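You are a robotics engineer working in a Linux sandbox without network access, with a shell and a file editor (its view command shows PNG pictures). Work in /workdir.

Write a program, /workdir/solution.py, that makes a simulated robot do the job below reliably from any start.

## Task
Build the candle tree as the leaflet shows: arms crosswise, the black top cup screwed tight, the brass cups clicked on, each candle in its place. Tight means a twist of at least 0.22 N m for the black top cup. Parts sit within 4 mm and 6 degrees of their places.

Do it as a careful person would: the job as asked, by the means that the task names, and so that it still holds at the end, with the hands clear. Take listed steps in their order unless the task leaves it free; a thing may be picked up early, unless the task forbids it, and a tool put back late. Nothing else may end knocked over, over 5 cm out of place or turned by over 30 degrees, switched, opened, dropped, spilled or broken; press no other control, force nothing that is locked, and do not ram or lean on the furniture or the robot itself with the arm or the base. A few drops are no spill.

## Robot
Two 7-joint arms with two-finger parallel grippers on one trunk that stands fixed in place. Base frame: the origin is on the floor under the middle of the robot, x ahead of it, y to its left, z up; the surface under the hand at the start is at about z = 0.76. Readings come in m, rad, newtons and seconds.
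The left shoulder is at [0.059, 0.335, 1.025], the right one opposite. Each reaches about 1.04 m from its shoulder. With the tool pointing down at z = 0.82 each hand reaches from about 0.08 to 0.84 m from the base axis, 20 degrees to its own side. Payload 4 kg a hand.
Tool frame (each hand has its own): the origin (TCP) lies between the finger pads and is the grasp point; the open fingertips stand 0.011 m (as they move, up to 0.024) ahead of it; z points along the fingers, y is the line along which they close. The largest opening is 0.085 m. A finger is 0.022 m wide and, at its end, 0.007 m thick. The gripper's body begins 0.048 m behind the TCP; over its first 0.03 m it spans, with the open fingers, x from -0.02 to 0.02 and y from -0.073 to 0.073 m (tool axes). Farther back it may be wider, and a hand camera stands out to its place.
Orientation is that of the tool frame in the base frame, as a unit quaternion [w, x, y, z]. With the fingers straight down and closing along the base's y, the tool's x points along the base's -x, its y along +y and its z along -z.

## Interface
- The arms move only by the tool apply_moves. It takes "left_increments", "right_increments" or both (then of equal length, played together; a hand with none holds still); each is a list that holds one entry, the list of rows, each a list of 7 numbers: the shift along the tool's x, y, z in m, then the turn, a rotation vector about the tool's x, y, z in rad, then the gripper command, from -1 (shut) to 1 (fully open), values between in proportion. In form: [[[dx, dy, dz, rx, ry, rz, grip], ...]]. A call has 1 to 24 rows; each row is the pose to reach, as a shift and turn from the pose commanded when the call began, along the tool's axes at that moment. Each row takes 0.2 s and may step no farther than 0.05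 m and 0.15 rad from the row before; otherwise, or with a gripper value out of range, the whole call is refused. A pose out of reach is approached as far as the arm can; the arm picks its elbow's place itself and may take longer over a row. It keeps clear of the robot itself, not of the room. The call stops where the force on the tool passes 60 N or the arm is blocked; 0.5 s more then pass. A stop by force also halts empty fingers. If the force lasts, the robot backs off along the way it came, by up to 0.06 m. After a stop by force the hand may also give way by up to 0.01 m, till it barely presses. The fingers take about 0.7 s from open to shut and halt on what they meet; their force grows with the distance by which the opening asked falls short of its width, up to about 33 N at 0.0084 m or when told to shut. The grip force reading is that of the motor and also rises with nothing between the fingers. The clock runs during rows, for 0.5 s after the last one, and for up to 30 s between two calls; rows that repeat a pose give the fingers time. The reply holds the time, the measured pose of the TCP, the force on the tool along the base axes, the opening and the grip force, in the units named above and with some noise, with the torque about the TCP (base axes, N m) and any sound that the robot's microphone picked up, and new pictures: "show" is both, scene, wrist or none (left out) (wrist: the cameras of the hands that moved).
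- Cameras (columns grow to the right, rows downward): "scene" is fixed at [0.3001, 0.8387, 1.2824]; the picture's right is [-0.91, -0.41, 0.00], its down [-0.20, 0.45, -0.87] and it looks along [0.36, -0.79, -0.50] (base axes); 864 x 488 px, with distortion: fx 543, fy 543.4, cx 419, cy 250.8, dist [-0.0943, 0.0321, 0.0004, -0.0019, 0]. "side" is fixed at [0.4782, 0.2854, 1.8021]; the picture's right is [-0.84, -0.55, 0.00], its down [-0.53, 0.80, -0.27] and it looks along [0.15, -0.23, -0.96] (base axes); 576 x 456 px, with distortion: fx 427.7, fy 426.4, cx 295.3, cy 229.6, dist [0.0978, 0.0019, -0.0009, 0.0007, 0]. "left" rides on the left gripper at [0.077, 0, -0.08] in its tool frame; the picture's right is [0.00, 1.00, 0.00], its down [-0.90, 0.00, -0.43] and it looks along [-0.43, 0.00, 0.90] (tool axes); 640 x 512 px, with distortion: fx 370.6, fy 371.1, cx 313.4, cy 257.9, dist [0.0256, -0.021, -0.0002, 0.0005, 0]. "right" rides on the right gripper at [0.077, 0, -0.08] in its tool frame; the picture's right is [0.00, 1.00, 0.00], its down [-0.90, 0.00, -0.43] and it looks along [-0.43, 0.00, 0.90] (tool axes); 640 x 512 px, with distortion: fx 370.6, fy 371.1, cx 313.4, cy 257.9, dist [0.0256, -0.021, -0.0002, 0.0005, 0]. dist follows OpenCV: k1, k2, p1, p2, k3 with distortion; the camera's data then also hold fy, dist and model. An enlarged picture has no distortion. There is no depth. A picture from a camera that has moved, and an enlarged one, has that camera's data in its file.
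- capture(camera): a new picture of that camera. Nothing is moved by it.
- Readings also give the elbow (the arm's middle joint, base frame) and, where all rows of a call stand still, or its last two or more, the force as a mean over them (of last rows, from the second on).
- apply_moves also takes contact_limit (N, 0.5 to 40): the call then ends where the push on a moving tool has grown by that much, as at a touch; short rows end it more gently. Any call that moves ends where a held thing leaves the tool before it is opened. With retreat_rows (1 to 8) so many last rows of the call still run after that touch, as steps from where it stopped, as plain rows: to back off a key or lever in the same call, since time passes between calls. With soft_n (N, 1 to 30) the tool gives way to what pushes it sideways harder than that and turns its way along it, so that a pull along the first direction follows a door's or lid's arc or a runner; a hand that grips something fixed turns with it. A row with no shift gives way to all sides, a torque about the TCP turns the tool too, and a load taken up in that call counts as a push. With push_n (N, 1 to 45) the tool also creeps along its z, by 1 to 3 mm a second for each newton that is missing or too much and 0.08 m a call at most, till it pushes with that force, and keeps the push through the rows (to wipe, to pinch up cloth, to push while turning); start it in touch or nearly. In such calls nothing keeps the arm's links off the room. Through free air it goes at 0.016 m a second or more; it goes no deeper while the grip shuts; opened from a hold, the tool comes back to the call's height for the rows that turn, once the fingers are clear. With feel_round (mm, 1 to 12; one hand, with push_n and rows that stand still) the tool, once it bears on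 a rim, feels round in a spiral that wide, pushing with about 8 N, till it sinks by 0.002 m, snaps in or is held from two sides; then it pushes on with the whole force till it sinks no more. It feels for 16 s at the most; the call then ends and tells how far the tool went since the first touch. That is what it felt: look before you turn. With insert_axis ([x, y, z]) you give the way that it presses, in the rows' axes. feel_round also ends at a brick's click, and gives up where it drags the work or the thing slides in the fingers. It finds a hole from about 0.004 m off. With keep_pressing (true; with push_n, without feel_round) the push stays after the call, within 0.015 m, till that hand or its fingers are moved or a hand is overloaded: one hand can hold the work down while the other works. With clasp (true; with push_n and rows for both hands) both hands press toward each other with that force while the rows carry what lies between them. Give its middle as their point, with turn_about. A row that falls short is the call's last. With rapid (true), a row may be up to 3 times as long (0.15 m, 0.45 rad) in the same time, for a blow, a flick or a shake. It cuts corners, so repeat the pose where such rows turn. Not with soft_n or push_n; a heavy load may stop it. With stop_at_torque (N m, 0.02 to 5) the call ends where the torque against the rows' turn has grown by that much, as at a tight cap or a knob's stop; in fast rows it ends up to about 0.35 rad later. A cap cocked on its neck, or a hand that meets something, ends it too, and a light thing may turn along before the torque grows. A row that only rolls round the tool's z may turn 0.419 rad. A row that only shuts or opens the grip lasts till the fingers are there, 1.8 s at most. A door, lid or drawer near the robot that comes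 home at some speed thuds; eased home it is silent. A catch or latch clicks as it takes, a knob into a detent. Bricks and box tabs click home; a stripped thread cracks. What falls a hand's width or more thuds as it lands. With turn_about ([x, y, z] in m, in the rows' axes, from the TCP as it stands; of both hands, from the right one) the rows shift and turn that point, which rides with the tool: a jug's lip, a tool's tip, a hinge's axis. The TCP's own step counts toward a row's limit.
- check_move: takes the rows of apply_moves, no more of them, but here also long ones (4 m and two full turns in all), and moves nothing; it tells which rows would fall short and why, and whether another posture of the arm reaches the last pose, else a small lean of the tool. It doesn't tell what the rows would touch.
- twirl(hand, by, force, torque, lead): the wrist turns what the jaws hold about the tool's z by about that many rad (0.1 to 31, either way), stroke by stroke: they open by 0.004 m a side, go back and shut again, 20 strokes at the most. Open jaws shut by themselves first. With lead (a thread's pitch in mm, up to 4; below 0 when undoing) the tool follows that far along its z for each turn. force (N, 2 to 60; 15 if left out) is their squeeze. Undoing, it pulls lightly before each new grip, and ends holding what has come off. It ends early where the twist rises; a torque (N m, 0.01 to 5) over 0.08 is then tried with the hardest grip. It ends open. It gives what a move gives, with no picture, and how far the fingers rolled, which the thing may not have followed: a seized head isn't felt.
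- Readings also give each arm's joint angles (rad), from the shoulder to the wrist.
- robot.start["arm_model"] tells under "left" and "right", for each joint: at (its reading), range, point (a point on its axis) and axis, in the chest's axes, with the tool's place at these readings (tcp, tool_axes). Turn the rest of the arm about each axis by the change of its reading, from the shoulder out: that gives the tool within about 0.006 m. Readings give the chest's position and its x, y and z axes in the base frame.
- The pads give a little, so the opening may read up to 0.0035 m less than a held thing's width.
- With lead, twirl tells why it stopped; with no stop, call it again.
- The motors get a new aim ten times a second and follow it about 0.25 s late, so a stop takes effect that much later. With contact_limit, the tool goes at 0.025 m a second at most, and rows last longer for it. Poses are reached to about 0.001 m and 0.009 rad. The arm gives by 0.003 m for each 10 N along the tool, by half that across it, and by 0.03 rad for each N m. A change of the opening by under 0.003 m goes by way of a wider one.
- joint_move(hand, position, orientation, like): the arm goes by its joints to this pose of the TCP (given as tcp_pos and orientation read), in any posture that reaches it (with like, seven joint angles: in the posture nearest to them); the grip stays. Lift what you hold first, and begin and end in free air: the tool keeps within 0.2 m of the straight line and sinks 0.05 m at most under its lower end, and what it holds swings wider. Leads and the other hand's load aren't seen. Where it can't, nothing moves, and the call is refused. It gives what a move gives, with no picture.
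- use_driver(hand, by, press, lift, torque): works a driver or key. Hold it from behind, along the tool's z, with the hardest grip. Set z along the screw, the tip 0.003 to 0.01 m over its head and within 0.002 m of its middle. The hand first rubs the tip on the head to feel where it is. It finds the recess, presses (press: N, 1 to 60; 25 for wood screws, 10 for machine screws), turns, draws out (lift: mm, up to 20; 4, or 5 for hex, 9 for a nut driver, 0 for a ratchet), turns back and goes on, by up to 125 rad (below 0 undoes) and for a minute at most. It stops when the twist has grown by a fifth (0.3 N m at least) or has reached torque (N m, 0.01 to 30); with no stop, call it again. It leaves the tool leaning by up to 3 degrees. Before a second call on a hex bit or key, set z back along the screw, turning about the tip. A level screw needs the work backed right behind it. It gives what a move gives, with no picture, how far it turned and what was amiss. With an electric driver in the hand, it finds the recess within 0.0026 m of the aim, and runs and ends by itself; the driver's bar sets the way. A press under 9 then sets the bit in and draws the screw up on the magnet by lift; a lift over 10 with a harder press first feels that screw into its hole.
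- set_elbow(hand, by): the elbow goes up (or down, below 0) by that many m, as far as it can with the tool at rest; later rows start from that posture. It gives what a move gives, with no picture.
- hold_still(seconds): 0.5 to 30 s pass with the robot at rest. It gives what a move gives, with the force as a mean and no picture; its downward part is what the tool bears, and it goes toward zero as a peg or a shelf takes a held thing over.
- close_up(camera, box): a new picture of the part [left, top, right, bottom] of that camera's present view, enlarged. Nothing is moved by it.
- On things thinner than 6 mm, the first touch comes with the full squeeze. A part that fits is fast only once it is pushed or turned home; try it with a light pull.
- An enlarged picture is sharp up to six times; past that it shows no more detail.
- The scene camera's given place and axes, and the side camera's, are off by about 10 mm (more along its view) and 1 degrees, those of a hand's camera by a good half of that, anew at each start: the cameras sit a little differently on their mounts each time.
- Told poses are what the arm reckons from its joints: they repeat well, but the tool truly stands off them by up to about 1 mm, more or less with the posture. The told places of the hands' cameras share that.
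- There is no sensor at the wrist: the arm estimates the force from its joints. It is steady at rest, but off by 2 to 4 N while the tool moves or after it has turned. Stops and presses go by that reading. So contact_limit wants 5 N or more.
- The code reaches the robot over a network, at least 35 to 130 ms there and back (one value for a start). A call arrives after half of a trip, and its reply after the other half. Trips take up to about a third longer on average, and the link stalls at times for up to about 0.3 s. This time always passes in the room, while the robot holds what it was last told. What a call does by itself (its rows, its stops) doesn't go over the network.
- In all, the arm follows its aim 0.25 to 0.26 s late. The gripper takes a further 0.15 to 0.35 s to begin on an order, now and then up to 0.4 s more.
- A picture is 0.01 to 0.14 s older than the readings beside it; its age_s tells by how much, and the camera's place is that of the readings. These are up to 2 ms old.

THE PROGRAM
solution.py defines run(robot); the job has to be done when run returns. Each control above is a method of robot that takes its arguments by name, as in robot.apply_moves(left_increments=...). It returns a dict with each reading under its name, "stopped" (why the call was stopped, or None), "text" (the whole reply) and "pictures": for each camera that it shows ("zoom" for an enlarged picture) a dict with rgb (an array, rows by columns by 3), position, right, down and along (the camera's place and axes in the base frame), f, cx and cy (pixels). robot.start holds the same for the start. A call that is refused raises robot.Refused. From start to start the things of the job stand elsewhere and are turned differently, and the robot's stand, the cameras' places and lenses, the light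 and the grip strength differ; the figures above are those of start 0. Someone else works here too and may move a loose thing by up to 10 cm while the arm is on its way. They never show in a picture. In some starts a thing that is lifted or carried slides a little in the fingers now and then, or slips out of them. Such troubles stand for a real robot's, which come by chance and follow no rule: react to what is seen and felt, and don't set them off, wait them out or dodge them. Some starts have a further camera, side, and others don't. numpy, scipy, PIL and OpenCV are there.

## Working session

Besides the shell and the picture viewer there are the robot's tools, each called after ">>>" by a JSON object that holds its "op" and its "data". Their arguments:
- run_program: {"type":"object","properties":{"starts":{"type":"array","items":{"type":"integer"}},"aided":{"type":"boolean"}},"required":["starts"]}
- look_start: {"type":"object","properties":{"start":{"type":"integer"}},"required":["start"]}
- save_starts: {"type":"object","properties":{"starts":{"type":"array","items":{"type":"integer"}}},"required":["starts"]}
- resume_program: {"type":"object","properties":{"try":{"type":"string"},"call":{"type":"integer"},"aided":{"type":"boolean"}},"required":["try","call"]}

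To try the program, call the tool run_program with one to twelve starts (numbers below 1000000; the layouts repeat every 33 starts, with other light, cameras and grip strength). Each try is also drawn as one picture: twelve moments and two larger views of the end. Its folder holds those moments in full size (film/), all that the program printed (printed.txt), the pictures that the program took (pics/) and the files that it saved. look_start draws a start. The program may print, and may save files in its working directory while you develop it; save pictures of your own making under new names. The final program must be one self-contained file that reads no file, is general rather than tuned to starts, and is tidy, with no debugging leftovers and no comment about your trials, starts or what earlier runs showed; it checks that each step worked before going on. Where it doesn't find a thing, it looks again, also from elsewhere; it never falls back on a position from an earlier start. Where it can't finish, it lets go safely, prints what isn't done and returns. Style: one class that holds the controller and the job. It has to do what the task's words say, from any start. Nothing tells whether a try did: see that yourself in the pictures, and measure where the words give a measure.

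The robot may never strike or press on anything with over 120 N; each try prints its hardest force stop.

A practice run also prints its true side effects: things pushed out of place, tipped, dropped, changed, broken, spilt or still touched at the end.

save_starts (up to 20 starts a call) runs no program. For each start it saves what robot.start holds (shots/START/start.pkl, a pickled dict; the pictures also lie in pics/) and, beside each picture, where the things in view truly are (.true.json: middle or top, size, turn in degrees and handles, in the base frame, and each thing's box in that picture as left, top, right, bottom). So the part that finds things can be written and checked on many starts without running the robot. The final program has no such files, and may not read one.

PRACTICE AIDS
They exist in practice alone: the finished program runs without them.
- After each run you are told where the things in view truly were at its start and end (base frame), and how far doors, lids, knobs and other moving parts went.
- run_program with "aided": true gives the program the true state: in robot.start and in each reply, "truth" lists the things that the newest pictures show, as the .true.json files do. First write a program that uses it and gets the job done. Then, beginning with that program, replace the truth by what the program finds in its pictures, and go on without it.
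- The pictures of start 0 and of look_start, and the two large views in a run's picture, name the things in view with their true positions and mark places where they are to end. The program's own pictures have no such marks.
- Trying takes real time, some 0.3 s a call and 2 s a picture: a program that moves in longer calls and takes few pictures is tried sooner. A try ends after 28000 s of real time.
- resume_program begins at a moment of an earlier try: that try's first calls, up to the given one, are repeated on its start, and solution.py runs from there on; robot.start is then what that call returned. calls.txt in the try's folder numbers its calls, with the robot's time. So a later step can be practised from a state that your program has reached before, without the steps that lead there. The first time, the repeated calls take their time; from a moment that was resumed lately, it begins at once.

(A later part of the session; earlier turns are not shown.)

View /workdir/v/m.png

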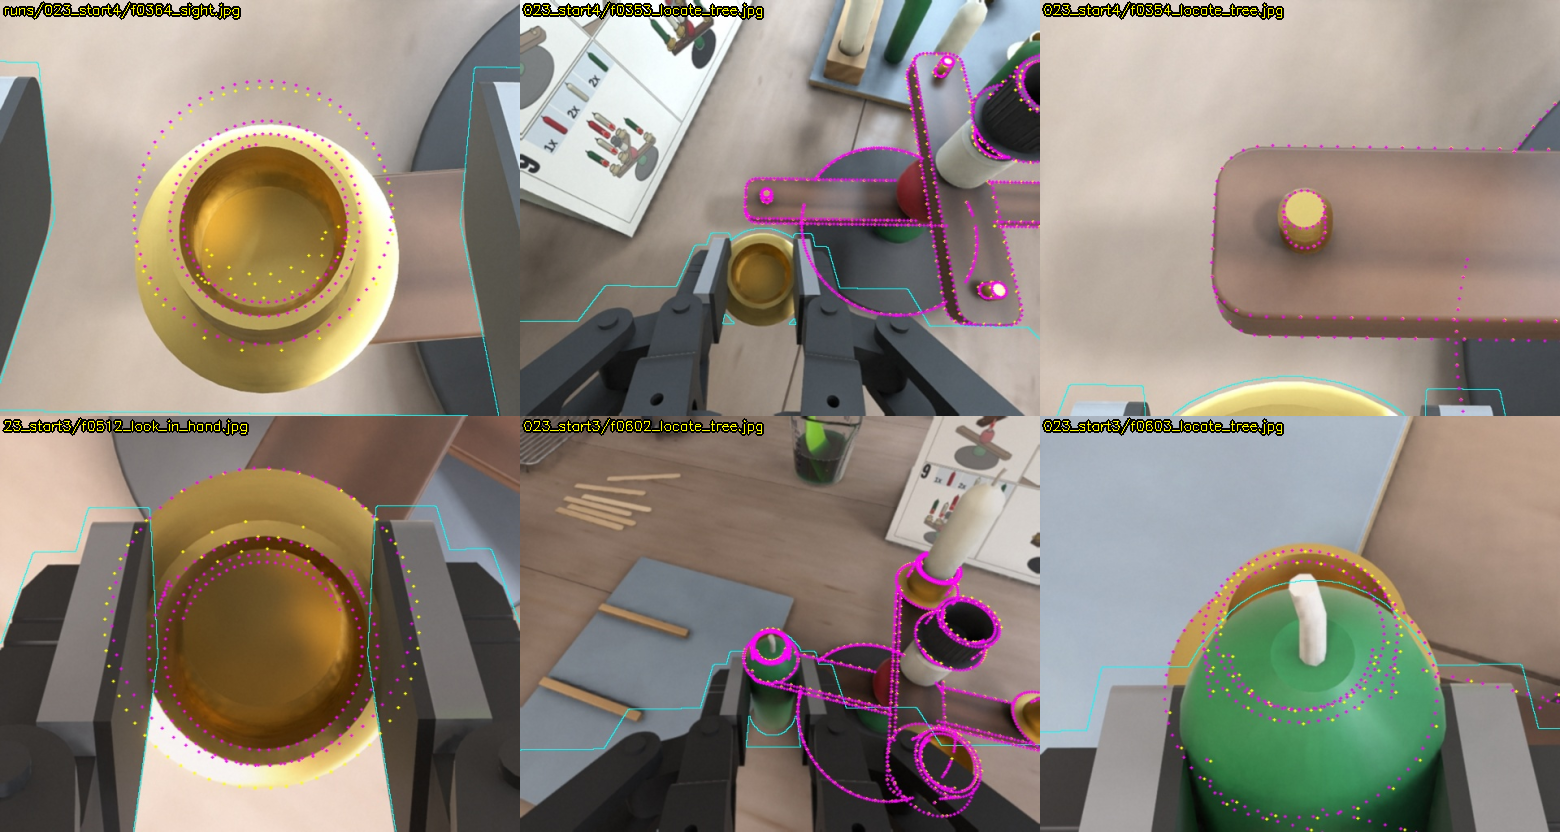

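```bash
cd /workdir; tail -qn1 runs/023*/log.txt; for s in 5; do awk '{print $4}' runs/023_start$s/calls.txt | sort | uniq -c; grep '^      #' runs/023_start$s/log.txt | awk '{t=$2+0; n[$4]++; s[$4]+=t-p; p=t} END{for(k in n) print k,n[k],s[k]}' | sort -k3 -n -r; grep '^==' runs/023_start$s/log.txt | tr '\n' ' '; done; grep -h 'cup.*tilt [0-9]*/[3-9]' runs/023*/log.txt | cut -c1-140; ps aux --sort=-%cpu | head -5 | cut -c1-150
```

```text
END #705 1046s real 2110s

END #592 898s real 1824s
    426 apply_moves
     52 capture
     15 check_move
     98 close_up
      1 joint_move
travel 61 244
settle 137 132
screw_on 38 116
set_fingers 56 108
park 22 80
lower 21 55
line_up 30 50
take 15 42
click_on 26 26
rise 16 24
face_forward 3 10
unwind 1 6
feel_in 1 5
== #37 89s real 137s filled 0 == #63 130s real 199s filled 1 == #69 143s real 216s filled 1 == #96 179s real 285s filled 2 == #124 222s real 360s filled 3 == #132 240s real 386s filled 3 == #157 272s real 441s filled 4 == #183 310s real 515s filled 5 == #333 562s real 1101s filled 6 == #363 600s real 1193s filled 7 == #399 646s real 1301s filled 8 == #436 691s real 1413s filled 9 == #469 729s real 1510s filled 10 == #494 760s real 1568s filled 11 == #523 804s real 1645s filled 12 == #549 840s real 1712s filled 13 == #569 865s real 1764s filled 14    #201 fit look_in_hand black top cup q0.94 moved [-0.9 0.0 0.7] [-0.5 -4.9  0. ] err [0.6 -0.2 0.4] tilt 5/5
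   #446 fit look_in_hand brass cup q0.49 moved [0.0 0.0 0.1] [-0.2  0.2 -0.1] err [-0.5 -0.4 -4.0] tilt 1/5
   #461 fit sight brass cup q0.66 moved [0.9 -0.5 0.9] [2.2 4.  0. ] err [-0.3 0.1 0.1] tilt 5/5
   #497 fit sight brass cup q0.56 moved [0.5 0.6 0.3] [-4.   2.8  0. ] err [-1.4 0.6 0.1] tilt 5/5
   #551 fit sight brass cup q0.66 moved [0.6 1.0 -0.1] [-3.4  1.9 -0. ] err [-0.3 -0.0 0.7] tilt 4/4
   #364 fit sight brass cup q0.19 moved [0.0 -0.3 -1.3] [-9.6 -5.5 -0. ] err [2.6 -5.4 -1.5] tilt 11/5
   #464 fit sight brass cup q0.65 moved [0.4 0.2 -0.2] [-0.4  2.4  0. ] err [-0.3 -0.3 1.7] tilt 2/3
   #399 fit sight brass cup q0.71 moved [0.8 -0.7 0.1] [ 2.8  1.5 -0. ] err [0.2 -0.2 0.5] tilt 3/3
   #452 fit look_in_hand brass cup q0.50 moved [0.0 0.1 0.0] [ 0.9 -0.3  0.5] err [0.3 -0.8 1.7] tilt 1/5
   #469 fit sight brass cup q0.80 moved [0.6 0.7 1.0] [-1.4  2.6  0. ] err [0.1 -0.1 0.3] tilt 3/3
USER       PID %CPU %MEM    VSZ   RSS TTY      STAT START   TIME COMMAND
root         1  0.3  0.3  65392 13200 ?        S<Ll 00:18   0:41 /process_api --firecracker-init --addr 0.0.0.0:2024 --max-ws-buffer-size 32768 --bloc
root      2011  0.3  0.0      0     0 ?        I    01:20   0:25 [kdamond.0]
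root      4527  0.0  0.0      0     0 ?        I    03:24   0:00 [kworker/1:2-events]
```

```bash
cd /workdir && ls runs/023_start3/pics | tail -5; ls runs/023_start3/ runs/023_start3/film | grep -v '^f0\|state' | tr '\n' ' '; grep -h 'fit sight.*\(candle\|cup\)' runs/023_start[35]/log.txt | awk 'NR%1==0' | cut -c1-140 | awk '{print $1,$4,$5,$NF}' | tr '\n' ';'
```

```text
747_zoom.png
750_zoom.json
750_zoom.png
757_zoom.json
757_zoom.png
runs/023_start3/: calls.txt film film.png log.txt pics printed.txt solution.py  runs/023_start3/film: 00_0s.png 01_38s.png 02_94s.png 03_120s.png 04_170s.png 05_241s.png 06_344s.png 07_476s.png 08_654s.png 09_771s.png 10_902s.png 11_1046s.png #186 black top 0/0;#189 black top 0/0;#229 black top 6/0;#233 black top 0/0;#397 brass cup 0/0;#401 brass cup 0/0;#430 brass cup 1/1;#433 brass cup 5/0;#437 brass cup 0/0;#461 brass cup 5/5;#466 brass cup 6/0;#471 brass cup 0/0;#497 brass cup 5/5;#500 brass cup 0/0;#503 brass cup 0/0;#551 brass cup 4/4;#557 white candle 0/0;#561 white candle 0/0;#580 white candle 2/1;#591 green candle 90/90;#596 green candle 90/90;#615 green candle 1/1;#618 red candle 0/0;#622 red candle 0/0;#640 red candle 0/0;#650 green candle 90/90;#654 green candle 90/90;#671 green candle 3/3;#683 white candle 90/90;#687 white candle 90/90;#703 white candle 2/2;#189 black top 6/0;#194 black top 6/0;#336 brass cup 0/0;#343 brass cup 0/0;#363 brass cup 1/1;#369 brass cup 6/0;#373 brass cup 0/0;#399 brass cup 3/3;#404 brass cup 0/0;#409 brass cup 0/0;#436 brass cup 1/1;#439 brass cup 0/0;#443 brass cup 0/0;#469 brass cup 3/3;#472 white candle 0/0;#476 white candle 0/0;#494 white candle 1/1;#500 green candle 1/0;#504 green candle 0/0;#523 green candle 0/0;#527 red candle 0/0;#531 red candle 0/0;#549 red candle 1/0;#552 green candle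 1/0;#555 green candle 1/0;#569 green candle 2/1;#572 white candle 0/0;#575 white candle 0/0;#590 white candle 2/0;
```

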